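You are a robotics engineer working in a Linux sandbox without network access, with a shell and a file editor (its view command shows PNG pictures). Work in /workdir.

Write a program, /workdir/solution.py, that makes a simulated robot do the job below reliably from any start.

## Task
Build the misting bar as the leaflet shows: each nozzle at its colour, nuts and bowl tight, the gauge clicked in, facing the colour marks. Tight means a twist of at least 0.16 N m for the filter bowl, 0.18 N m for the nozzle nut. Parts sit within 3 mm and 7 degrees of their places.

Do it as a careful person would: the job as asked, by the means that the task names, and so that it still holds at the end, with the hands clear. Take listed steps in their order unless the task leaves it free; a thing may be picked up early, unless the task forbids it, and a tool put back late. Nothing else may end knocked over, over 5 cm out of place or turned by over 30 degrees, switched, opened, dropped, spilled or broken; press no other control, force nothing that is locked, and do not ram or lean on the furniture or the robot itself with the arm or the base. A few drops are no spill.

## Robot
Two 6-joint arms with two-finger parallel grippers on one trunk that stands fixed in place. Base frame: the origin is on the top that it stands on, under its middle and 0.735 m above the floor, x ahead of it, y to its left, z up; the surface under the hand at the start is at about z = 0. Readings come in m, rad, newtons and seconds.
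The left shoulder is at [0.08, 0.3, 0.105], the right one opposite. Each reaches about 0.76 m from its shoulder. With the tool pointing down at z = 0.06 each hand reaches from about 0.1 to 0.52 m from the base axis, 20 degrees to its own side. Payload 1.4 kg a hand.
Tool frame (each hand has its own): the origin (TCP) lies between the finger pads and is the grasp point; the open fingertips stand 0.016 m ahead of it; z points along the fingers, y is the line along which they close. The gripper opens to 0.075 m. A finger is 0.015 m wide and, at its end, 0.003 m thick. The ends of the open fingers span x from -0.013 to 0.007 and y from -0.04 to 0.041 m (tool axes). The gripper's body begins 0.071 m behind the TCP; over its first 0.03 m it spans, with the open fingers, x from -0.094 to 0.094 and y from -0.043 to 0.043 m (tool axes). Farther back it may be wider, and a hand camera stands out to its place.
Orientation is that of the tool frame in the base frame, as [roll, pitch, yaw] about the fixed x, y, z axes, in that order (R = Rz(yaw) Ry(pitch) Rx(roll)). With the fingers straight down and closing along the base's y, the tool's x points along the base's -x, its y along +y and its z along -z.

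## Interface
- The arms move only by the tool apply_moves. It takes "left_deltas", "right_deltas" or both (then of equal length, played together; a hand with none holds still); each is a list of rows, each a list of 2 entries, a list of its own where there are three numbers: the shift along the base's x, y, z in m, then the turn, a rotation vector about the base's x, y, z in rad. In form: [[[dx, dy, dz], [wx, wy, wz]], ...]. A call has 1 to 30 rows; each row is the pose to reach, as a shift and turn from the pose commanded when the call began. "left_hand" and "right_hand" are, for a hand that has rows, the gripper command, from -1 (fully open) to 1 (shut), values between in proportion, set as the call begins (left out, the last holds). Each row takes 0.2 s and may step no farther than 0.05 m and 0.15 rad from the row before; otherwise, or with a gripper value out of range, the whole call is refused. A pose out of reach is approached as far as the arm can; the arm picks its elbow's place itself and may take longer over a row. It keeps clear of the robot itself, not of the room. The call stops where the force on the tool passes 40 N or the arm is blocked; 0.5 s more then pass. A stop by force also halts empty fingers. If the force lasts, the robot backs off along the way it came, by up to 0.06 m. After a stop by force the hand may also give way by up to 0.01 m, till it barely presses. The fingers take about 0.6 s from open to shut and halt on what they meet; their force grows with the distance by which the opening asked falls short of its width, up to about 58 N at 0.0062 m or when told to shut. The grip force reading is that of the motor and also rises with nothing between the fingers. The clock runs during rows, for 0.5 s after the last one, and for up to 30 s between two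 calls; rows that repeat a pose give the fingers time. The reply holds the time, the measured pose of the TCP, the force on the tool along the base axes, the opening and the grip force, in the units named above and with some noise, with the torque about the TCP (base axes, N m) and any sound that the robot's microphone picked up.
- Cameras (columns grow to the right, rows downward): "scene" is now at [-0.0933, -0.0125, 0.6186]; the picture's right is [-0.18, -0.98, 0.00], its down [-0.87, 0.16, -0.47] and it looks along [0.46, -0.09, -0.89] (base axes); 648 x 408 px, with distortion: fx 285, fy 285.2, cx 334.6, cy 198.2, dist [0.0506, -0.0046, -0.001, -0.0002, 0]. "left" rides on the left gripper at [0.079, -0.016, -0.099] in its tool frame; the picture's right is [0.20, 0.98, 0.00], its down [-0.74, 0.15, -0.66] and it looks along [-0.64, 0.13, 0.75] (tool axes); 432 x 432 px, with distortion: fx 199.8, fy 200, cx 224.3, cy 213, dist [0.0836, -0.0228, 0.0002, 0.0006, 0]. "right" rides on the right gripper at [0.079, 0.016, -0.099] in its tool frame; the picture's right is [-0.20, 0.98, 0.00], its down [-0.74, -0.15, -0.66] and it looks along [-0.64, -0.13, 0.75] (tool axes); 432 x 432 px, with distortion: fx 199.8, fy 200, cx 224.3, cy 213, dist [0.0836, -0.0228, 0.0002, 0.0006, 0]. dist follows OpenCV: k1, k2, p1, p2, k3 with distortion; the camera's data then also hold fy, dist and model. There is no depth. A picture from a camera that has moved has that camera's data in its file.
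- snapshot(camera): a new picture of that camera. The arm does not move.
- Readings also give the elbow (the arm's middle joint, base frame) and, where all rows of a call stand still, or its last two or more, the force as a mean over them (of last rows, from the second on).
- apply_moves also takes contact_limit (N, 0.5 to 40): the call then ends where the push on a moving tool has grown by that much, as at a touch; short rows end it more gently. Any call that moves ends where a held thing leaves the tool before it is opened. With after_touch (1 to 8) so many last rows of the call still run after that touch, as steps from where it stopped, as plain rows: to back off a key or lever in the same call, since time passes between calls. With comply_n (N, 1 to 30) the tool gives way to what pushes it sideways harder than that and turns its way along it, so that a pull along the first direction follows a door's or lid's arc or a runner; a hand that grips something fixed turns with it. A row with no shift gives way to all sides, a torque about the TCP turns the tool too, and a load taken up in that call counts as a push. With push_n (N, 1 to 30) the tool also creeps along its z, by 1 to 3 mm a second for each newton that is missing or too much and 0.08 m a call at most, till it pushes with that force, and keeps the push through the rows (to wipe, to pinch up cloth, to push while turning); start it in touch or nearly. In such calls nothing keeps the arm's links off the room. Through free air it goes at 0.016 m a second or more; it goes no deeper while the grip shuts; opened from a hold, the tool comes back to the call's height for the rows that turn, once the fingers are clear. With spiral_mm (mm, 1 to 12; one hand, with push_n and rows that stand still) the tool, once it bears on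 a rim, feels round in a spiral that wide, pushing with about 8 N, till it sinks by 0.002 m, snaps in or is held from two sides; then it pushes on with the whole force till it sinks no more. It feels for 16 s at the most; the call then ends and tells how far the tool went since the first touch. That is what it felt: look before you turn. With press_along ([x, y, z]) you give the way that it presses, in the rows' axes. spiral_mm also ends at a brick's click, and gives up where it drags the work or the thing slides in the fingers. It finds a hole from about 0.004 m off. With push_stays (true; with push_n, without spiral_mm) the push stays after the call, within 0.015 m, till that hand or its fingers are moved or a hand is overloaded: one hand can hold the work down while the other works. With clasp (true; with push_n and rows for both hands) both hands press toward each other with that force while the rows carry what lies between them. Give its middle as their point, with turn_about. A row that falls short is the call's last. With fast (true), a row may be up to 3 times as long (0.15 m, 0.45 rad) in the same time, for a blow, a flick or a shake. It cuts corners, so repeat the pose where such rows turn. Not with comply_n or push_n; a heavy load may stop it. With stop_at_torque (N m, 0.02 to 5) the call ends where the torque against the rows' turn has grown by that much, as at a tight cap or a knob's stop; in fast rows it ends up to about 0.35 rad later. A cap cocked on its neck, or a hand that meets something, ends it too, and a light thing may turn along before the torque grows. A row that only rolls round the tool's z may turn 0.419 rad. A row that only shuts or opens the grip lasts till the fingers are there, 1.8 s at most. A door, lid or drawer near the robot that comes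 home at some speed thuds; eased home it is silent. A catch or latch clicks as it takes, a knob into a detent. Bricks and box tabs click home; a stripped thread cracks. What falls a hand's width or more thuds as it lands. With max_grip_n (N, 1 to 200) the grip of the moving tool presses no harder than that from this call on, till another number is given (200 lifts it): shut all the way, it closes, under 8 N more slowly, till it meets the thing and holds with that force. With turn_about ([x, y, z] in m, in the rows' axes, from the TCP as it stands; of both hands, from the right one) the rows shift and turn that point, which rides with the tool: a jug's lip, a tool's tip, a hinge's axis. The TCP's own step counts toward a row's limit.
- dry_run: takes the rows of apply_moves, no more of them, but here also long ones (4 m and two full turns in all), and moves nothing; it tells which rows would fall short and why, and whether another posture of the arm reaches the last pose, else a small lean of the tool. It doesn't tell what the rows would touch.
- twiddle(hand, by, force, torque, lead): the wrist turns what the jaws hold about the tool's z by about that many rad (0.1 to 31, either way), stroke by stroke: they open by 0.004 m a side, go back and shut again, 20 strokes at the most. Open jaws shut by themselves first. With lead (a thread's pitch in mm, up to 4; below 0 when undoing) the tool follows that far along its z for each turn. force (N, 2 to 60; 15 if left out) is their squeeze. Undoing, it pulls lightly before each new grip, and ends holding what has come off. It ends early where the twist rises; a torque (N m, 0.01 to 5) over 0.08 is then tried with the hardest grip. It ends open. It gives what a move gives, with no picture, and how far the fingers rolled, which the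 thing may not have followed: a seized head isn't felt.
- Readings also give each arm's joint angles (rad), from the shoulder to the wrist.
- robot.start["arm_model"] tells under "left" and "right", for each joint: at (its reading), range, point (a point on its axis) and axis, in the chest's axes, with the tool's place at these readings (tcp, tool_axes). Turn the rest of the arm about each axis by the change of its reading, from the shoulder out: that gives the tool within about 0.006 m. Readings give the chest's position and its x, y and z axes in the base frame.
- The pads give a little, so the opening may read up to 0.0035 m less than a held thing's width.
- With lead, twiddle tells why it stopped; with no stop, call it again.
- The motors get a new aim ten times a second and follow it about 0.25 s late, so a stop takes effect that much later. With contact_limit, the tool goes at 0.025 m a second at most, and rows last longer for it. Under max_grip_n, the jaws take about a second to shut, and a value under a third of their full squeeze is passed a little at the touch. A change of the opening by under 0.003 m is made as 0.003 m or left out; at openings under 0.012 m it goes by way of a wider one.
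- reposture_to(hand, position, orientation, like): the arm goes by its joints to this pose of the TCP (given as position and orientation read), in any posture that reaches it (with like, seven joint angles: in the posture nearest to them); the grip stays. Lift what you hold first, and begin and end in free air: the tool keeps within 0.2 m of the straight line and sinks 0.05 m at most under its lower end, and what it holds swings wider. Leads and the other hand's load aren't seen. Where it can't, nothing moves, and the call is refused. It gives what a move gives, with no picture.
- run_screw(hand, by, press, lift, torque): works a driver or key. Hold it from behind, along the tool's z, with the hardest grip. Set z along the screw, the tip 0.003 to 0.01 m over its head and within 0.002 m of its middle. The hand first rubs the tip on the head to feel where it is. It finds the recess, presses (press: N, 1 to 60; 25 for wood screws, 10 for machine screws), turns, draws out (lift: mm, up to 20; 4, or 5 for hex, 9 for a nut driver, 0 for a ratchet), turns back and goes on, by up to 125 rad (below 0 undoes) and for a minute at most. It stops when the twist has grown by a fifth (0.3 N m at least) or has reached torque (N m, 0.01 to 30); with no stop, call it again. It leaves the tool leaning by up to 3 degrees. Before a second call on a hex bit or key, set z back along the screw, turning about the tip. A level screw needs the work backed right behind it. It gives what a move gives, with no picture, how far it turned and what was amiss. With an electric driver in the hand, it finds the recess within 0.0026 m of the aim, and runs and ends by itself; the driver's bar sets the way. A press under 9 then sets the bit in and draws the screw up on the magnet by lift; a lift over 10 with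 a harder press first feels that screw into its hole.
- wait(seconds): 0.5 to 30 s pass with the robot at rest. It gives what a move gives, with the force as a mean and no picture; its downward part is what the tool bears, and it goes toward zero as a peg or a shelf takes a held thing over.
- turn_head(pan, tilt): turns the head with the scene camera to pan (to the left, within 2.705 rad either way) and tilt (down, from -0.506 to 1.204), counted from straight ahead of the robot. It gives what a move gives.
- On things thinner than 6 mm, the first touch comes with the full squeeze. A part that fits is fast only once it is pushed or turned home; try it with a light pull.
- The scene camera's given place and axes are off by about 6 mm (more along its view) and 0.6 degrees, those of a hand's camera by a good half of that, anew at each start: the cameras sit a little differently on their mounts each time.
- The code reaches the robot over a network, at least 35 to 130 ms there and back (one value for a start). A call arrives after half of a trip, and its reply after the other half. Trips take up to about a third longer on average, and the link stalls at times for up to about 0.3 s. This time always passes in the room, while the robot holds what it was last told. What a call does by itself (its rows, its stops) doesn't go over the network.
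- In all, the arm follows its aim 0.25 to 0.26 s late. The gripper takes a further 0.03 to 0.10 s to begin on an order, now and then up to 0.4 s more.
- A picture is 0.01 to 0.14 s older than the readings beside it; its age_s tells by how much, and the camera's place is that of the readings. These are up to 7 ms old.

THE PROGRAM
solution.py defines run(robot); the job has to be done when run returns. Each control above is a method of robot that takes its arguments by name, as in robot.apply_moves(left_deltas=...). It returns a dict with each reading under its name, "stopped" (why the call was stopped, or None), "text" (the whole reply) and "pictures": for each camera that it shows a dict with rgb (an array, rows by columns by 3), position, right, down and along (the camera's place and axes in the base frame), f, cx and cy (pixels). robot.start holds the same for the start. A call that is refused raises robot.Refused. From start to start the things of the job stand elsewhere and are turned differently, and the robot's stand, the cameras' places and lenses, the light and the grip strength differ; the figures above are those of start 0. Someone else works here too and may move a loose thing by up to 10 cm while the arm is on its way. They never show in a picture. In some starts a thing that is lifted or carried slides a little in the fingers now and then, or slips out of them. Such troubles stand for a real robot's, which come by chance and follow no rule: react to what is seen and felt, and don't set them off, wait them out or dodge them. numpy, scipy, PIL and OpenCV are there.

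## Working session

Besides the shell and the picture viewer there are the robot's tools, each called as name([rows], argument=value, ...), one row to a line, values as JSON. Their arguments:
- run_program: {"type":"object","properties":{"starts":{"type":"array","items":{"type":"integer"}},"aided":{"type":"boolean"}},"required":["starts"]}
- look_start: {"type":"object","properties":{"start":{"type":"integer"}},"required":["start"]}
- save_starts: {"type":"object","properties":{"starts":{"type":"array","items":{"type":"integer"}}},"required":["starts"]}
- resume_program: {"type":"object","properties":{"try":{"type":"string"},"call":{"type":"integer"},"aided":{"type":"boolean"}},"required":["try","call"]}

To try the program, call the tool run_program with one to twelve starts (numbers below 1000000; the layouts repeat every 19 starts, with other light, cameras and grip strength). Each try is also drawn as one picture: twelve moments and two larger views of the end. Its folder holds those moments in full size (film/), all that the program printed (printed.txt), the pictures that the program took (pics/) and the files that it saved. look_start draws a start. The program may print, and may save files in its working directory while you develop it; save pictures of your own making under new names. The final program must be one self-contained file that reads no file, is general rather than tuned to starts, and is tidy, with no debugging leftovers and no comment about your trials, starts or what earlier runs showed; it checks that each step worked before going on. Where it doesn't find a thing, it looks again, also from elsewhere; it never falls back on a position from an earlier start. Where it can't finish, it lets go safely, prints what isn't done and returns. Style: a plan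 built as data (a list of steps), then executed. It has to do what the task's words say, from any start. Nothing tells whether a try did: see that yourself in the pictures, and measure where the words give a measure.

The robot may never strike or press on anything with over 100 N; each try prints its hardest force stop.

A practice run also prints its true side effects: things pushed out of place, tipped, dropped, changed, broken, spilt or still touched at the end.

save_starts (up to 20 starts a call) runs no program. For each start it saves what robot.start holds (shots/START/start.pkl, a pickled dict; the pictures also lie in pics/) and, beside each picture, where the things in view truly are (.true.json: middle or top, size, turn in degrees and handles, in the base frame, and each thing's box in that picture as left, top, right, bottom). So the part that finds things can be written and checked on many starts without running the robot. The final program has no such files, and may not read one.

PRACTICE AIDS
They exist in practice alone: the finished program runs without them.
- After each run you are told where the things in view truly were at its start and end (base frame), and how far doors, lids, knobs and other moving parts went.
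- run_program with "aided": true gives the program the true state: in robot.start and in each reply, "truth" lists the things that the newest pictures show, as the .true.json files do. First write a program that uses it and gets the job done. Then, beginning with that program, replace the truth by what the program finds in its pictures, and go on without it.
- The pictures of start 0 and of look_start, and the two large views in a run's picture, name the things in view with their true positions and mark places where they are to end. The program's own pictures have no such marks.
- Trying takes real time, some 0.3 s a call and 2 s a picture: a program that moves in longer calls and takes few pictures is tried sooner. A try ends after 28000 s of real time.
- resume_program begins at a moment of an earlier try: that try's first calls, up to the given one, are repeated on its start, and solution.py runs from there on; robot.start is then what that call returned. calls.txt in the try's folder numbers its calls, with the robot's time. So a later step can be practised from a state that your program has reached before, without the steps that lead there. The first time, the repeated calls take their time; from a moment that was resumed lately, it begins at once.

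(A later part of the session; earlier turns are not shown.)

```bash
cd /workdir && grep -H -E "sight 0\.[0-4]" runs/01[23]_start*/log.txt | sed 's/runs.//; s/.log.txt//; s/ c[0-9]*\]/]/' | cut -c1-110 | head -30; echo; grep -H -E "recheck (-|0\.)" runs/01[23]_start*/log.txt | sed 's/runs.//; s/.log.txt//; s/ c[0-9]*\]/]/' | cut -c1-130 | head -30; echo;  grep -h -E "inspect 0\.[0-5]" runs/01[23]_start*/log.txt | cut -c1-150; grep -h "sight" runs/013_start*/log.txt | awk '{for(i=1;i<=NF;i++) if($i=="sight") print $(i+1)}' | sort -n | awk '{a[NR]=$1} END{print NR,a[int(NR*.02)],a[int(NR*.1)],a[int(NR*.5)],a[int(NR*.9)]}'
```

```text
012_start0:[106 216s]    sight 0.47 78 [-0.4  0.1 -0.5] [-0.02  0.02  0.07]
012_start0:[304 638s]    sight 0.38 415 [-2.7 -0.  -0.9] [ 0.03 -0.05 -0.08]
012_start1:[148 314s]    sight 0.45 113 [-1.9  0.1 -1.2] [ 0.02  0.04 -0.05]
012_start1:[151 317s]    sight 0.38 110 [-1.7  0.3 -1. ] [ 0.02  0.04 -0.07]
012_start1:[155 327s]    sight 0.44 113 [-1.6 -0.2 -1.4] [ 0.05  0.04 -0.11]
012_start1:[159 337s]    sight 0.12 113 [-0.8  0.2 -0. ] [-0.01  0.02 -0.03]
012_start1:[162 343s]    sight 0.46 114 [-1.  -0.4 -1.5] [ 0.05  0.04 -0.13]
012_start1:[165 346s]    sight 0.15 90 [-0.8 -0.2  0.4] [-0.02  0.01 -0.01]
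012_start1:[168 348s]    sight 0.12 90 [-0.8  0.1  0.1] [-0.01  0.01 -0.01]
012_start1:[172 358s]    sight 0.43 110 [-1.1 -0.7 -1. ] [ 0.04  0.04 -0.1 ]
012_start1:[176 368s]    sight 0.44 116 [-1.6 -0.4 -0.9] [ 0.05  0.04 -0.14]
012_start1:[182 379s]    sight 0.45 111 [-1.4 -0.5 -1.2] [ 0.06  0.04 -0.13]
012_start1:[184 381s]    sight 0.41 108 [-1.4  0.4 -1.6] [ 0.05  0.04 -0.11]
012_start1:[187 383s]    sight 0.43 109 [-1.3  0.  -1.3] [ 0.06  0.04 -0.12]
012_start1:[193 394s]    sight 0.45 112 [-1.5  0.2 -1.1] [ 0.06  0.04 -0.13]
012_start1:[199 406s]    sight 0.44 108 [-1.5 -0.1 -1.2] [ 0.03  0.04 -0.07]
012_start1:[204 414s]    sight 0.48 111 [-1.6 -0.5 -1. ] [ 0.06  0.04 -0.15]
012_start1:[206 416s]    sight 0.16 90 [-0.7 -0.5  0.3] [-0.    0.01  0.01]
012_start1:[209 418s]    sight 0.44 111 [-1.4  0.2 -1.5] [ 0.06  0.04 -0.12]
012_start1:[215 430s]    sight 0.46 115 [-1.5  0.2 -0.9] [ 0.06  0.04 -0.12]
012_start1:[221 442s]    sight 0.43 111 [-1.6  0.3 -1.4] [ 0.04  0.04 -0.1 ]
012_start1:[227 453s]    sight 0.48 110 [-1.5  0.5 -1.2] [ 0.04  0.03 -0.09]
012_start1:[229 454s]    sight 0.22 93 [-0.8 -0.2 -0.2] [ 0.01  0.01 -0.02]
012_start1:[238 468s]    sight 0.44 111 [-1.7 -0.  -1.2] [ 0.05  0.04 -0.11]
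012_start1:[244 480s]    sight 0.46 111 [-1.5  0.  -1.3] [ 0.05  0.03 -0.08]
012_start1:[250 491s]    sight 0.42 108 [-1.5  0.2 -1.6] [ 0.05  0.04 -0.08]
012_start1:[252 493s]    sight 0.19 94 [-0.7 -0.2 -0.1] [ 0.    0.01 -0.01]
012_start1:[255 495s]    sight 0.15 92 [-0.8 -0.3  0.1] [-0.    0.01 -0.01]
012_start1:[259 505s]    sight 0.45 109 [-1.2 -0.  -1.3] [ 0.05  0.04 -0.1 ]
012_start1:[263 514s]    sight 0.49 117 [-1.3  0.  -1.3] [ 0.05  0.04 -0.11]

012_start2:[62 171s] recheck -2.86 strainer [231.   90.9  19.4] tip 0 | err [ 1.  -0.1 -0.6] tilt 0 yaw 48.0 true [230.  91.  20.]
012_start2:[181 376s] recheck 0.79 strainer [133.1  54.1   7.4] tip 77 | err [2.1 1.1 0.4] tilt 75 yaw -3.0 true [131.  53.   7.]
012_start2:[190 394s] recheck 0.71 strainer [132.2  52.3   7.6] tip 76 | err [ 1.2 -0.7  0.6] tilt 75 yaw -3.0 true [131.  53.   7
012_start7:[133 297s] recheck 0.87 bowl [394.8 240.3  37.5] tip 0 | err [-0.2  0.3 -1.5] tilt 0 yaw -90.0 true [395. 240.  39.]
013_start1:[144 297s] recheck 0.00 strainer [ 376.  -114.    72.9] tip 0 | err [ -2.   -2.  -17.1] tilt 16 yaw 2.0 true [ 378. -11
013_start11:[162 359s] recheck 0.54 gauge [433.6 123.3  19.3] tip 89 | err [-1.4  0.3  0.3] tilt 90 yaw -125.0 true [435. 123.  19
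013_start11:[168 374s] recheck 0.74 gauge [433.8 124.4  19.5] tip 89 | err [-1.2  1.4  0.5] tilt 90 yaw -125.0 true [435. 123.  19
013_start2:[120 284s] recheck -2.86 strainer [345.9 169.3  19.4] tip 0 | err [ 0.9  0.3 -0.6] tilt 0 yaw 61.0 true [345. 169.  20.
013_start2:[164 358s] recheck 0.00 strainer [ 325.9 -170.9   72.9] tip 0 | err [ 0.9  0.1 -1.1] tilt 0 yaw -144.0 true [ 325. -171
013_start3:[216 460s] recheck 0.15 strainer [344.6 343.8  19.4] tip 0 | err [-8.4 10.8 -0.6] tilt 0 yaw -28.0 true [353. 333.  20.
013_start4:[97 242s] recheck 0.92 bowl [410.5 432.5  32.5] tip 93 | err [-0.5  1.5 -0.5] tilt 93 yaw 52.0 true [411. 431.  33.]
013_start4:[115 277s] recheck 0.65 bowl [245.8   0.6  37.7] tip 1 | err [ 0.8 -2.4 -1.3] tilt 0 yaw 14.0 true [245.   3.  39.]
013_start4:[140 345s] recheck 0.78 bowl [246.5   2.2  37.4] tip 0 | err [ 1.5 -0.8 -1.6] tilt 0 yaw 14.0 true [245.   3.  39.]

[410 926s c75] inspect 0.25 [-0.2 -0.2 -1.1] nut [ 371.  -175.8   84.8] tip 1 | err [4.  2.2 5.8] tilt 0 yaw -114.0 true [ 367. -178.   79.]
[169 352s c80] inspect 0.40 [-0.4  0.1  3.2] bowl [375.4  19.8 107.4] tip 1 | err [ 0.4 -0.2  0.4] tilt 0 yaw -101.0 true [375.  20. 107.]
[270 633s c84] inspect 0.33 [-0.2 -0.2 -1.3] bowl [376.1  19.7 103. ] tip 1 | err [ 2.1 -1.3  4. ] tilt 0 yaw -99.0 true [374.  21.  99.]
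[209 407s c83] inspect 0.58 [-0.3  0.5  0.5] strainer [ 375.2 -111.9   73.3] tip 2 | err [ 1.2  1.1 -0.7] tilt 0 yaw -89.0 true [ 374. -113.   74.]
[123 296s c73] inspect 0.24 [-0.3 -0.6 -1.9] strainer [325.6  41.3  71. ] tip 1 | err [-2.4 18.3  1. ] tilt 3 yaw -101.0 true [328.  23.  70.]
[166 373s c86] inspect 0.20 [-0.   0.  -0.6] strainer [326.   42.   72.3] tip 0 | err [-2.  19.   2.3] tilt 3 yaw -101.0 true [328.  23.  70.]
[214 456s c95] inspect 0.56 [-0.5  0.3  0.6] strainer [325.5  42.3  73.5] tip 0 | err [ 1.5  0.3 -0.5] tilt 0 yaw -18.0 true [324.  42.  74.]
[93 234s c53] inspect 0.55 [ 1.1 -0.7  0.3] screen [376.6 170.3  95.3] tip 2 | err [1.6 0.3 0.3] tilt 0 yaw -175.0 true [375. 170.  95.]
[171 395s c77] inspect 0.48 [0.5 0.  0.2] bowl [376.5 170.1 105.2] tip 0 | err [ 1.5  0.1 -1.8] tilt 0 yaw 11.0 true [375. 170. 107.]
[434 928s c86] inspect 0.43 [ 0.5 -0.5 -0.7] bowl [376.5 170.   97.3] tip 1 | err [ 1.5  0.  -1.7] tilt 0 yaw 21.0 true [375. 170.  99.]
[146 298s c61] inspect 0.55 [ 0.4 -0.2  0.5] bowl [376.5  20.4 105.5] tip 1 | err [ 1.5  0.4 -1.5] tilt 0 yaw -94.0 true [375.  20. 107.]
[288 622s c67] inspect 0.52 [-0.8 -0.1  0.2] bowl [375.9  20.1  98.2] tip 1 | err [ 0.9  0.1 -0.8] tilt 0 yaw -90.0 true [375.  20.  99.]
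392 0.43 0.60 0.71 0.78
```

```bash
cd /workdir && ls && wc -l src/*.py && cat dev/cfg.json
```

```text
dev
mont.py
old
pics
runs
shots
solution.py
src
start0
    71 src/devtrace.py
   146 src/m1_geometry.py
   375 src/m2_vision.py
   143 src/m3_models.py
    77 src/m4_rig.py
   302 src/m5_find.py
   195 src/m6_arm.py
   297 src/m7_plan.py
   257 src/m8_bench.py
   202 src/m9_scout.py
   378 src/ma_hands.py
   168 src/mb_job.py
  2611 total
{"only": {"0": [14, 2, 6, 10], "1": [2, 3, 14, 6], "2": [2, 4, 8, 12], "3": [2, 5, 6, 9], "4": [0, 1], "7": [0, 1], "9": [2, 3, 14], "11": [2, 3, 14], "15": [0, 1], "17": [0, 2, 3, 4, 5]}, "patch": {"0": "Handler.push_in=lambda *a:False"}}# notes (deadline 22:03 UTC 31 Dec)
```

```bash
cd /workdir && cat src/m1_geometry.py src/m6_arm.py
```

```text
import functools
import itertools
from dataclasses import dataclass

import cv2
import numpy as np
from scipy.sparse.csgraph import dijkstra
from scipy.spatial import ConvexHull
from scipy.spatial.transform import Rotation

# ---------------------------------------------------------------- geometry

X, Y, Z = np.eye(3)
MM = 1e-3
DEG = np.pi / 180
norm = np.linalg.norm


def unit(v):
    return v / np.maximum(norm(v, axis=-1, keepdims=True), 1e-12)


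def rot(w):
    """Rotation matrix of a rotation vector (or of each in a stack)."""
    return Rotation.from_rotvec(w).as_matrix()


def rotvec(R):
    return Rotation.from_matrix(R).as_rotvec()


def about(axis, angle):
    return rot(np.multiply.outer(angle, axis))


def angle_between(a, b):
    return np.arctan2(norm(np.cross(a, b), axis=-1), (a * b).sum(-1))


def turn_onto(a, b):
    """The least rotation that takes direction a to direction b."""
    axis = np.cross(a, b)
    return about(unit(axis) if norm(axis) > 1e-9 else frame_on(a)[:, 0], angle_between(a, b))


def frame_on(axis):
    u = unit(np.cross(axis, X if abs(axis[0]) < 0.9 else Y))
    return np.array([u, np.cross(axis, u), axis]).T


class Pose:
    """A rigid placement, or a stack of them."""

    def __init__(self, p=(0, 0, 0), R=None):
        self.p = np.array(p, float)
        self.R = np.eye(3) if R is None else R

    def __matmul__(self, other):
        return Pose(self.p + (self.R @ other.p[..., None])[..., 0], self.R @ other.R)

    def __call__(self, points):
        points = np.asarray(points)
        origin = self.p if points.ndim == 1 else self.p[..., None, :]
        return origin + points @ np.swapaxes(self.R, -1, -2)

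    def __getitem__(self, i):
        return Pose(self.p[i], self.R[i])

    @property
    def inv(self):
        Rt = np.swapaxes(self.R, -1, -2)
        return Pose(-(Rt @ self.p[..., None])[..., 0], Rt)

    @property
    def axis(self):
        return self.R[..., 2]

    def shifted(self, d):
        p = self.p + d
        return Pose(p, np.broadcast_to(self.R, p.shape + (3,)).copy())

    def nudged(self, x):
        return Pose(self.p + x[:3], rot(x[3:]) @ self.R)

    def turned(self, R, centre):
        return Pose(centre + R @ (self.p - centre), R @ self.R)

    def minus(self, other):
        return np.concatenate([self.p - other.p, rotvec(self.R @ np.swapaxes(other.R, -1, -2))], -1)


# ---------------------------------------------------------------- arm kinematics

SIDE = {"left": 1, "right": -1}
LIMITS = np.array([[-2.5, 2.5], [-1.536, 2.059], [0.45, 3.054], [-1.536, 1.536], [0.3, 2.84], [-2.059, 2.059]])
UPPER_ARM, FOREARM, WRIST = 0.264, np.array([0.245, 0, 0.06]), 0.074
FLANGE = np.array([[0, 0, 1.0], [0, 1, 0], [-1, 0, 0]])
TCP = np.array([0.044, 0, 0.1663])
DOWN = np.diag([-1.0, 1, -1])
SHOULDER = np.eye(6)[1]
HOMES = np.array([[swing, 0, 0.6, 1.0, np.pi / 2, 0] for swing in (0.1, -0.25, -0.6, 0.4)])


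def shoulder(hand):
    return np.array([0.06, 0.3 * SIDE[hand], 0.105])


def chain(hand, q):
    """Tool pose at joint angles q, with the places of shoulder, elbow, forearm end and wrist."""
    s, q = SIDE[hand], np.moveaxis(q, -1, 0)
    R = about(Z, -s * q[0])
    links = [shoulder(hand) + R @ (0.02 * X)]
    for angle, link in ((q[1], UPPER_ARM * Z), (q[2] - np.pi / 2, FOREARM), (q[3], WRIST * X)):
        R = R @ about(Y, angle)
        links.append(links[-1] + R @ link)
    R = R @ about(Z, s * (q[4] - np.pi / 2)) @ about(X, -s * q[5]) @ FLANGE
    return Pose(links[-1] + R @ TCP, R), links


def forward(hand, q):
    return chain(hand, q)[0]


def inverse(hand, pose):
    """Joint angles of a tool pose; NaN where the arm is too short."""
    s = SIDE[hand]
    w = pose.p - pose.R @ TCP - shoulder(hand)
    swing = np.arctan2(w[..., 1], w[..., 0])
    M = about(Z, -swing) @ pose.R @ FLANGE.T
    pitch = np.arctan2(-M[..., 2, 0], M[..., 0, 0])
    yaw = np.arcsin(np.clip(M[..., 1, 0], -1, 1))
    roll = np.arctan2(-M[..., 1, 2], M[..., 1, 1])
    u = np.hypot(w[..., 0], w[..., 1]) - 0.02 - WRIST * np.cos(pitch)
    v = w[..., 2] + WRIST * np.sin(pitch)
    fore = norm(FOREARM)
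    with np.errstate(invalid="ignore"):
        bend = np.arccos((u * u + v * v - UPPER_ARM**2 - fore**2) / (2 * UPPER_ARM * fore))
    q2 = np.arctan2(u, v) - np.arctan2(fore * np.sin(bend), UPPER_ARM + fore * np.cos(bend))
    q3 = bend + np.arctan2(FOREARM[2], FOREARM[0])
    q4 = (pitch - q2 - q3 + 1.5 * np.pi) % (2 * np.pi) - np.pi
    return np.stack([-s * swing, q2, q3, q4, np.pi / 2 + s * yaw, -s * roll], -1)


def joint_room(q):
    """How far the joints stay from their nearest limit; negative when out of reach."""
    return np.nan_to_num(np.minimum(q - LIMITS[:, 0], LIMITS[:, 1] - q).min(-1), nan=-1.0)
from m5_find import *  # dev

# ---------------------------------------------------------------- driving a soft arm

class Setback(Exception):
    """Something did not go as planned; the step is tried again from what the cameras show."""

    def __init__(self, what, place=None, bar_moved=False):
        super().__init__(what)
        self.place, self.bar_moved = place, bar_moved


def subdivided(hand, path, shift, turn):
    """The joint path with points put in so that the tool steps no farther than this."""
    while True:
        tools = forward(hand, path)
        steps = np.maximum(norm(np.diff(tools.p, axis=0), axis=1) / shift,
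                           norm(rotvec(tools.R[1:] @ np.swapaxes(tools.R[:-1], 1, 2)), axis=1) / turn)
        steps = np.maximum(steps, abs(np.diff(path, axis=0)).max(1) / (1.5 * turn))
        if steps.max() <= 1:
            return path
        path = np.concatenate([path[:1]] + [np.linspace(a, b, int(n) + 2)[1:] for a, b, n in zip(path, path[1:], steps)])


def paced(hand, path, pace):
    """Points along a joint path, one for each row, that start briskly and ease to a stop."""
    path = subdivided(hand, path, 0.01, 0.03)
    tools = forward(hand, path)
    steps = np.maximum(norm(np.diff(tools.p, axis=0), axis=1) / 0.045,
                       norm(rotvec(tools.R[1:] @ np.swapaxes(tools.R[:-1], 1, 2)), axis=1) / 0.135)
    along = np.r_[0, np.cumsum(np.maximum(steps, abs(np.diff(path, axis=0)).max(1) / 0.2) + 1e-9)]
    left, step = [0.0], 0.06
    while left[-1] < along[-1]:
        left.append(left[-1] + min(step, pace, 0.6 * (along[-1] - left[-1]) + 0.3))
        step *= 2.2
    marks = along[-1] * (1 - np.array(left[::-1]) / left[-1])
    return np.stack([np.interp(marks, along, joint) for joint in path.T], 1)


class Arm:
    """One arm: its readings, its last command, and moves that allow for the friction and play of its joints."""

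    PLAY = np.array([0.17, 0.08, 0.02, 0.03, 0.12, 0.09]) * DEG
    LAG = np.array([0.007, 0.018, 0.017, 0.015, 0.015, 0.015])
    SCATTER = np.array([0.002, 0.002, 0.002, 0.0012, 0.0012, 0.0012])
    STIFFNESS = np.array([80.0, 80, 80, 10, 10, 10])
    DITHER = np.r_[np.repeat(np.linspace(1.5, 0.6, 6) * (-1.0) ** np.arange(6), 2), 0]
    OPEN = 0.075

    def __init__(self, robot, hand):
        self.robot, self.hand, self.clicked = robot, hand, False
        self.note(robot.start)
        self.aim, self.aim_known, self.play = self.q, False, np.zeros(6)
        self.rig = Rig(hand, self.reading.inv @ View(robot.start["pictures"][hand]).pose)
        self.sightings, self.finger_sightings = {}, {}
        self.part = self.in_hand = self.as_gripped = self.holding = self.clearest = None

    def note(self, reply):
        def read(name):
            return np.array(reply[f"{self.hand}_{name}"])

        self.reading = Pose(read("position"), Rotation.from_euler("xyz", read("orientation")).as_matrix())
        joints, solved = np.delete(read("joint angles"), 2), inverse(self.hand, self.reading)
        self.q = solved if abs(solved - joints).max() < 0.006 else joints
        self.width, self.force, self.moment = float(read("width")), read("wrist_force"), read("moment")
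        self.text = reply.get("text", "")
        self.clicked |= "click" in self.text.lower()
        return reply

    @property
    def links(self):
        return self.q - self.play

    @property
    def tool(self):
        return self.rig.tool(self.links)

    def anchor(self, q=None):
        """Gives the arm an absolute command, so that later rows start from a known pose. Needs free air."""
        q = np.clip(self.q if q is None else q, LIMITS[:, 0] + 0.01, LIMITS[:, 1] - 0.01)
        pose = forward(self.hand, q)
        try:
            self.note(self.robot.reposture_to(hand=self.hand, position=pose.p.tolist(), like=np.insert(q, 2, 0).tolist(),
                                              orientation=Rotation.from_matrix(pose.R).as_euler("xyz").tolist()))
            self.aim, self.aim_known = q, True
        except self.robot.Refused as refusal:
            print(f"the {self.hand} arm keeps its last command: {refusal}")

    def _take_up_play(self, before, aims):
        q, play, travel = before, self.play, 0
        for aim in aims:
            step = np.clip(q, aim - self.LAG, aim + self.LAG) - q
            q, play, travel = q + step, np.clip(play + step, -self.PLAY, self.PLAY), travel + abs(step)
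        self.play = np.where(travel > 0.01, play, np.clip(self.play + self.q - before, -self.PLAY, self.PLAY))

    def send(self, aims, width=None, **options):
        """Commands these joint angles, one row each. Returns why the arm stopped early, or None."""
        aims = np.clip(aims, LIMITS[:, 0] - 0.02, LIMITS[:, 1] + 0.02)
        aims = subdivided(self.hand, np.vstack([self.aim, aims]), 0.049, 0.148)[1:]
        if width is not None:
            options[f"{self.hand}_hand"] = float(np.clip(1 - 2 * width / self.OPEN, -1, 1))
        for rows in np.array_split(aims, (len(aims) + 29) // 30):
            before, origin, poses = self.q, forward(self.hand, self.aim), forward(self.hand, rows)
            deltas = poses.minus(origin).reshape(-1, 2, 3).tolist()
            reply = self.note(self.robot.apply_moves(**{f"{self.hand}_deltas": deltas}, **options))
            self.aim = rows[-1]
            self._take_up_play(before, rows)
            record(self)  # dev
            if reply["stopped"] or "out of reach" in self.text:
                self.aim, self.aim_known = self.q, False
                return reply["stopped"] or "out of reach"
        return None

    def follow(self, path, pace=1.0, push=None, **options):
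        """Takes the links through these joint angles, leading each joint by what its friction holds back.

        push: a force to exert meanwhile, and the point of the tool where it acts."""
        path = paced(self.hand, np.vstack([self.links, path]), pace)
        lean = np.clip((self.aim - self.q) / self.LAG, -1, 1)
        slack, aims = self.aim - self.links - (self.LAG + self.PLAY) * lean, []
        for before, q in zip(path, path[1:]):
            lean = np.clip(lean + (q - before) / 0.003, -1, 1)
            slack = slack * np.clip(1 - abs(q - before) / 0.01, 0, 1)
            aims.append(q + (self.LAG + self.PLAY) * lean + slack + (self.strain(q, *push) if push else 0))
        return self.send(np.array(aims), **options)

    def strain(self, q, force, point):
        """How far the command must lie beyond the joints for a point of the tool to exert this force."""
        return force @ self.rig.slopes(q, point) / self.STIFFNESS

    def line(self, start, goal):
        """Joint angles along the straight way between two tool poses, as far as it is in reach."""
        change = goal.minus(start)
        share = np.linspace(0, 1, int(max(norm(change[:3]) / 0.006, norm(change[3:]) / 0.05)) + 2)[:, None]
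        path = self.rig.joints(Pose(start.p + share * change[:3], rot(share * change[3:]) @ start.R))
        return path[np.cumprod(joint_room(path) > -0.01) > 0]

    def rest(self):
        """Takes the strain off the joints."""
        return self.send(self.q[None])

    def grip(self, width, rows=3, **options):
        return self.send(np.tile(self.q, (rows, 1)), width=width, **options)

    def swing(self, point, height, step=0.004, ease=True):
        """Takes a point of the tool to a height with the shoulder alone, which leaves the other joints undisturbed."""
        change = (self.rig.swung(self.links, point, height) - self.links)[1]
        way = np.sign(change)
        begin = self.q[1] + way * max(way * (self.aim - self.q)[1], 0.75 * self.LAG[1])
        share = np.linspace(0, 1, int(abs(height - self.tool(point)[2]) / step) + 3)[1:]
        aims = np.tile(self.q if ease else self.aim, (len(share), 1))
        aims[:, 1] = begin + change * (1 - (1 - share) ** 1.6)
        return self.send(aims)

    @property
    def bearing(self):
        """Roughly the force with which the shoulder presses down, beyond its friction."""
        return ((self.aim - self.q - self.LAG) * self.STIFFNESS)[1] / norm((self.reading.p - shoulder(self.hand))[:2])

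    def sink(self, point, height, force=2.0, tolerance=0.0007):
        """Swings a point of the tool down to a height or until it bears on something. Returns what is left."""
        for stage in range(12):
            above = self.tool(point)[2] - height
            if above < tolerance or stage and self.bearing > force:
                break
            self.swing(point, height + max(above - 0.007, 0), 0.0025, ease=not stage)
        return self.tool(point)[2] - height

    def miss(self, point, target):
        """How far beside the target a swing would take a point of the tool."""
        return (target - self.rig.tool(self.rig.swung(self.links, point, target[2]))(point))[:2]

    def trim(self, point, target, tolerance, tries=3):
        """Shakes a joint or two into the place from which a swing takes a point of the tool to the target."""
        trail = []  # dev
        for _ in range(tries):
            miss = self.miss(point, target)
            trail.append(mm(miss))  # dev
            if norm(miss) < tolerance:
                break
            J = self.rig.slopes(self.rig.swung(self.links, point, target[2]), point)
            J = J[:2] - np.outer(J[:2, 1] / J[2, 1], J[2])
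            choices = []
            for joints in map(list, itertools.chain(*(itertools.combinations((0, 2, 3, 4, 5), n) for n in (1, 2)))):
                A = J[:, joints]
                change = np.linalg.solve(A.T @ A + 4e-5 * np.eye(len(joints)), A.T @ miss)
                scatter = ((A * self.SCATTER[joints]) ** 2).sum()
                choices.append((norm(miss - A @ change) ** 2 + scatter + 1e-4 * change @ change, joints, change))
            _, joints, change = min(choices, key=lambda c: c[0])
            trail.append(joints)  # dev
            aims = np.tile(self.q, (len(self.DITHER), 1))
            aims[:, joints] = self.links[joints] + change + np.outer(self.DITHER, np.copysign(self.LAG[joints], change))
            self.send(aims)
            self.play[joints] = 0
        log("   trim", *trail, mm(self.miss(point, target)))  # dev
```

```bash
cd /workdir && cat src/m7_plan.py
```

```text
from m6_arm import *  # dev

# ---------------------------------------------------------------- planning: clearances, routes, grasps

@functools.lru_cache(None)
def hand_points(width):
    """Points all over the hand at an opening in mm, and the clearance that each must keep."""
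    sections = np.array([(s[0][2], s[0][0], s[3][0], s[0][1], s[3][1]) for s in FINGER_SECTIONS[::-1]], float)
    points = []
    for z in (16, 9, 1, -10, -23, -36, -52, -68):
        back, front, inner, outer = (np.interp(z, sections[:, 0], column) for column in sections.T[1:])
        points += [(x, side * (width / 2 + y), z) for side in (-1, 1) for y in (inner, outer)
                   for x in np.linspace(back, front, int((front - back) / (7 - z / 10)) + 2)]
    points += itertools.product(np.linspace(-96, 8, 6), np.linspace(-45, 45, 5), [-70])
    points += itertools.product((-96, -44, 8), (-45, 0, 45), (-100, -135, -170))
    points += itertools.product((40, 70, 96), (-36, 0, 36), (-76, -100, -130))
    points = np.array(points) * MM
    return points, np.interp(points[:, 2], [-0.06, 0.016], [6 * MM, 0.3 * MM])


def balls(hand, q):
    """The arm as balls, from the shoulder to the fingertips: centres and radii."""
    tool, (root, elbow, forearm, wrist) = chain(hand, q)
    centres = [root, (2 * root + elbow) / 3, (root + 2 * elbow) / 3, elbow, (elbow + forearm) / 2, forearm, wrist,
               tool([-0.044, 0, -0.1]), tool([0.079, 0, -0.099]), tool([-0.02, 0, -0.04]), tool.p]
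    return np.stack(centres, -2), np.array([50, 45, 45, 55, 50, 50, 45, 60, 30, 50, 30]) * MM


@dataclass
class Grasps:
    """The ways to hold a kind of part: tool poses in its frame, with width, tilt from its axis, style and cost."""
    tool: Pose
    width: np.ndarray
    tilt: np.ndarray
    style: np.ndarray
    cost: np.ndarray


@functools.lru_cache(None)
def grasps_of(kind):
    rows, style = [], 0
    for width, level, overs in kind.holds:
        pads = hand_points(round(width))[0]
        for spin, over in itertools.product((0,) if kind.round else (0, 180), overs):
            style += 1
            for tilt in np.arange(-175, 181, 5) * DEG:
                R = about(Z, spin * DEG) @ about(Y, -tilt) @ DOWN
                tool = Pose(level * MM * Z + R @ np.array([-1, 0, over - 16]) * MM, R)
                if kind.model.distance(tool(pads)).min() > -1.2 * MM:
                    rows.append((tool.p, R, width * MM, tilt, style, 0.5 * (1 - over / overs[0])))
    p, R, *rest = map(np.array, zip(*rows))
    return Grasps(Pose(p, R), *rest)


@dataclass(eq=False)
class Hole:
    """Where a part's foot goes in: the mouth in the frame of a body, how far below the mouth the part is let go,
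    the heights above the mouth at which the foot is lined up, how far off the middle it may be, and the part
    that has to be there already."""
    body: Body
    mouth: np.ndarray
    depth: float
    hovers: tuple = (0.004,)
    play: float = 0.0008
    under: Part = None


@dataclass(eq=False)
class Station:
    """A pose in which a part is taken or put.

    lift: the straight way up from it. slack: how far the part may lean when let go there.
    tilt: how far the tool may lean from the part's axis. gap: how much wider than the part the fingers open."""
    pose: Pose
    lift: float = 0.02
    slack: float = 0.0
    tilt: float = np.pi
    cost: float = 0.0
    gap: float = 0.013
    hole: Hole = None


class Planner:
    """Finds clear routes, grasps, and places to put a part down for a better grasp."""

    TRANSIT, APART = 0.075, 0.05
    EFFORT = np.array([1.5, 1.5, 1.2, 0.8, 0.8, 0.6])

    def __init__(self, arms):
        self.arms = arms
        self.lookouts = {arm: self.postures(arm.hand) for arm in arms}

    @staticmethod
    def postures(hand, count=5000):
        """A stock of postures with the hand above everything on the bench."""
        swing, reach, height, tilt, lean, roll = np.random.default_rng(0).uniform(
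            (-1.5, 0.1, 0.11, -0.3, -0.4, -1.9), (1.6, 0.56, 0.24, 0.9, 0.4, 1.9), (count, 6)).T
        facing = about(Z, SIDE[hand] * swing)
        place = shoulder(hand) * [1, 1, 0] + facing[:, :, 0] * reach[:, None] + np.outer(height, Z)
        q = inverse(hand, Pose(place, facing @ about(Y, -tilt) @ about(X, lean) @ about(Z, roll) @ DOWN))
        return q[joint_room(q) > 0.12]

    def other(self, arm):
        return self.arms[arm is self.arms[0]]

    def room(self, arm, q, width, terrain, load=None, others=True):
        """Clearance to spare in each of these postures, with the points of a load in the tool's frame.

        others: whether the other arm counts where it is now, rather than out of the way."""
        points, margins = hand_points(round(width / MM))
        if load is not None:
            points, margins = np.r_[points, load], np.r_[margins, np.zeros(len(load))]
        spare = (terrain.clearance(arm.rig.tool(q)(points)) - margins).min(-1)
        centres, radii = balls(arm.hand, q)
        shell = centres[:, 4:7, None] + 0.055 * np.array([X, Y, -Y, -Z])
        spare = np.minimum(spare, terrain.clearance(shell).min((1, 2)))
        own = norm(centres[:, 7:, None] - centres[:, None, :3], axis=-1) - radii[7:, None] - radii[:3]
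        spare = np.minimum(spare, own.min((1, 2)) - 0.007)
        for point, normal in terrain.walls:
            spare = np.minimum(spare, ((point - centres[:, 1:]) @ normal - radii[1:]).min(1) - 0.025)
        other = self.other(arm)
        return np.minimum(spare, self.apart(arm, q, other, other.q if others else HOMES[0]) - self.APART + 0.01)

    @staticmethod
    def apart(arm, q, other, other_q):
        """Distance of one arm in each of these postures from the other arm in one posture."""
        centres, radii = balls(arm.hand, q)
        return (norm(centres[:, :, None] - balls(other.hand, other_q)[0], axis=-1) - radii[:, None] - radii).min((1, 2))

    def route(self, arm, goal, width, terrain, load=None):
        """Joint waypoints that take the arm clear of everything to the goal, or None."""
        ends = np.array([arm.links, goal])
        tools, spare = arm.rig.tool(ends), self.room(arm, ends, width, terrain, load)
        tips = np.vstack([hand_points(round(width / MM))[0][::3]] + [load] * (load is not None))
        lowest = tools(tips)[..., 2].min(1)

        def clear(q, want):
            poses = arm.rig.tool(q)
            away = poses.p[:, None] - tools.p
            floor = np.minimum((lowest - 0.01 + np.maximum(norm(away[..., :2], axis=-1) - 0.025, 0)).min(1), self.TRANSIT)
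            need = np.minimum((spare - 2 * MM + 0.1 * norm(away, axis=-1)).min(1), want)
            return (poses(tips)[..., 2].min(1) >= floor) & (self.room(arm, q, width, terrain, load) >= need)

        def passable(a, b, want):
            path = subdivided(arm.hand, np.array([a, b]), 0.012, 0.08)
            return clear(path[::4], want).all() and clear(path, want).all()

        lifts = [ends - SHOULDER * angle for angle in (0.07, 0.15, 0.26, 0.42)]
        lifts += [arm.rig.joints(tools.shifted(rise * Z)) for rise in (0.02, 0.045, 0.08, 0.13)]
        stock = self.lookouts[arm]
        detours = stock[np.argsort(norm((stock[:, None] - ends) * self.EFFORT, axis=-1).sum(1))[:400:6]]
        for want, extra in itertools.product((0.016, 0.007), ([], [detours, HOMES])):
            nodes = np.vstack(lifts + extra)
            nodes = nodes[joint_room(nodes) >= min(joint_room(ends).min(), 0.02)]
            nodes = np.vstack([ends, nodes[clear(nodes, want)] if len(nodes) else nodes])
            costs, checked = norm((nodes[:, None] - nodes) * self.EFFORT, axis=-1) + 0.05, set()
            for _ in range(400):
                before = dijkstra(costs, indices=1, return_predecessors=True)[1]
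                if before[0] < 0:
                    break
                way = [0]
                while way[-1] != 1:
                    way.append(before[way[-1]])
                for leg in sorted(set(zip(way, way[1:])) - checked, key=min):
                    checked.add(leg)
                    if not passable(*nodes[list(leg)], want):
                        costs[leg] = costs[leg[::-1]] = 0
                        break
                else:
                    return nodes[way[1:]]
        return None

    def rate(self, arm, tools, width, station, terrain, leeway=0.0):
        """Cost of using each of these tool poses at the station; infinite where the arm cannot.

        leeway, from 0 to 1, eats into the safety margins."""
        cost = np.full(len(tools.p), np.inf)
        i = np.flatnonzero((tools.axis[:, 2] < 0.1 * leeway - 0.35) & (abs(tools.R[:, 2, 1]) < 0.65))
        if not len(i):
            return cost
        q = arm.rig.joints(tools[i])
        reach = np.minimum(joint_room(q), joint_room(arm.rig.joints(tools[i].shifted(station.lift * Z))) + 0.04)
        i, q, reach = (values[reach > 0.09 - 0.05 * leeway] for values in (i, q, reach))
        for each in np.unique(width[i]):
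            k = width[i] == each
            spare = self.room(arm, q[k], each + station.gap, terrain, others=False) + 0.002 * leeway
            lean = angle_between(tools.axis[i[k]], -Z)
            cost[i[k]] = (np.where(spare > 0, 0.8 * np.exp(-np.maximum(spare, 0) / 0.002), np.inf)
                          + 1.5 * np.exp(-reach[k] / 0.15) + 0.8 * lean**2 + 3 * tools.R[i[k], 2, 1] ** 2
                          + 0.05 * q[k, 5] ** 2 + 0.5 * (q[k, 4] - np.pi / 2) ** 2)
        return cost

    @staticmethod
    def spins(kind, pose):
        """The poses that are the same to this kind of part, beginning with the one whose y is level."""
        if not kind.round:
            return Pose(pose.p[None], pose.R[None])
        level = turn_onto(Z, pose.axis) @ about(Z, np.arctan2(pose.axis[1], pose.axis[0]))
        return Pose(np.tile(pose.p, (24, 1)), level @ about(Z, np.arange(24) * np.pi / 12))

    def options(self, arm, kind, station, terrain, leeway):
        """For each grasp of the kind, its least cost at the station and the tool pose that has it."""
        grasps, spins = grasps_of(kind), self.spins(kind, station.pose)
        tools = spins[:, None] @ grasps.tool
        usable = np.broadcast_to(abs(grasps.tilt) <= station.tilt + 1e-6, tools.p.shape[:2])
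        cost, widths = np.full(usable.shape, np.inf), np.broadcast_to(grasps.width, usable.shape)
        cost[usable] = self.rate(arm, tools[usable], widths[usable], station, terrain, leeway)
        return cost.min(0), tools[cost.argmin(0), np.arange(cost.shape[1])]

    def first_leg(self, kind, source, goal, tiers, options, shunned):
        """The arm, grasp, tool pose and station of the first carry on the best way from source to goal, or None.

        tiers: groups of stations on the way, each tried only if those before offer no good way.
        options: gives each arm's options at a station. shunned: (arm, tool pose) of grasps that have failed."""
        grasps = grasps_of(kind)
        leaning = abs((grasps.tilt[:, None] - grasps.tilt + np.pi) % (2 * np.pi) - np.pi)
        leaning[grasps.style[:, None] != grasps.style] = np.inf
        stations, takes, puts, leg = [], [], [], None
        for good, tier in zip((3.5, 7.0, np.inf), itertools.chain([[source, goal]], tiers)):
            for station in tier:
                found = options(station)
                penalty = np.where(leaning <= station.slack + 1e-6, 2.5 * np.minimum(leaning, 1), np.inf)
                stations.append(station)
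                takes.append(np.array([cost + grasps.cost for cost, _ in found]))
                puts.append(np.array([(cost + penalty).min(1) + station.cost for cost, _ in found]))
                if station is source:
                    tools = [tool for _, tool in found]
                    for arm, tool in shunned:
                        a = self.arms.index(arm)
                        takes[0][a] += 1.5 * (norm(tools[a].minus(tool)[:, 3:], axis=1) < 12 * DEG)
            legs = np.array([[(take + put).min() for put in puts] for take in takes])
            rest = np.where(np.arange(len(stations)) == 1, 0, np.inf)
            for _ in range(3):
                rest[2:] = (legs + rest).min(1)[2:]
            best = (legs[0] + rest).argmin()
            total = legs[0, best] + rest[best]
            if total < np.inf:
                a, g = np.unravel_index((takes[0] + puts[best]).argmin(), takes[0].shape)
                leg = self.arms[a], g, tools[a][g], stations[best]
                S.total = total  # dev
            if total < good:
                break
        return leg

    def way(self, part, goal, tiers, terrain, shunned):
        """The first carry for a part, with the width to which the fingers open; or None.

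        Where no square grasp fits, the fingers come askew and turn the part as they close."""
        kind = part.kind
        centre = part.pose(kind.holds[0][1] * MM * Z)
        options = functools.lru_cache(None)(
            lambda station, leeway: [self.options(arm, kind, station, terrain, leeway) for arm in self.arms])
        for leeway, skew in ((0, 0), (1, 0), (1, 25), (1, -25), (1, 45), (1, -45)):
            source = Station(part.pose.turned(about(Z, skew * DEG), centre), gap=0.013 + 0.0003 * abs(skew) * kind.round)
            leg = self.first_leg(kind, source, goal, tiers, lambda s: options(s, leeway * (s in (source, goal))), shunned)
            if leg:
                arm, grasp, tool, station = leg
                width = grasps_of(kind).width[grasp]
                S.grasp = grasp, leeway, skew  # dev
                return arm, tool, width, min(width + source.gap, arm.OPEN), station
        return None

    def put_pose(self, arm, station, terrain):
        """The best tool pose for putting the held part at the station, or None."""
        kind, in_hand = arm.part.kind, arm.in_hand
        leans = np.arange(-station.slack, station.slack + 1e-6, 5 * DEG)
        tools = self.spins(kind, station.pose)[:, None] @ Pose(np.zeros((len(leans), 3)), about(in_hand.R[1], leans)) @ in_hand.inv
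        tools = Pose(tools.p.reshape(-1, 3), tools.R.reshape(-1, 3, 3))
        if not station.hole:
            parts = tools @ in_hand
            tools = tools.shifted((station.pose(kind.model.centre) - parts(kind.model.centre)) * [1, 1, 0])
            points = (tools @ in_hand)(kind.model.points)
            tools = tools.shifted(Z * (terrain.under(points) - points[..., 2]).max(1)[:, None])
        for leeway in (0.0, 1.0):
            cost = self.rate(arm, tools, np.full(len(tools.p), arm.width), station, terrain, leeway)
            cost += 2.5 * np.tile(abs(leans), len(cost) // len(leans)) + 0.15 * norm(tools.minus(arm.tool)[:, 3:], axis=1)
            if cost.min() < np.inf:
                return tools[cost.argmin()]
        return None

    def stroke(self, kind, foot, terrain):
        """The arm and tool poses of the best clockwise stroke for screwing a part down, or None."""
        (width, level, _), best = kind.turning, (0, None)
        for arm, tilt in itertools.product(self.arms, (0, 5, 10, 15, 20)):
            outward = foot - shoulder(arm.hand)
            yaws = np.arctan2(outward[1], outward[0]) + np.arange(100, -101, -5) * DEG
            R = about(Y, -tilt * DEG) @ DOWN
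            tools = Pose(foot, about(Z, yaws)) @ Pose((level + 6) * MM * Z + R @ np.array([-1, 0, -10]) * MM, R)
            q = arm.rig.joints(tools)
            free = joint_room(q) > 0.12
            if free.any():
                free[free] = self.room(arm, q[free], (width + 14) * MM, terrain, others=False) > 0.004
                run = max(np.split(np.arange(len(q)), np.flatnonzero(~free)), key=len)
                run = run[free[run]]
                if len(run) > 8 and 5 * len(run) - 3 * tilt + 100 > best[0]:
                    best = 5 * len(run) - 3 * tilt + 100, (arm, tools[run])
        return best[1]
```

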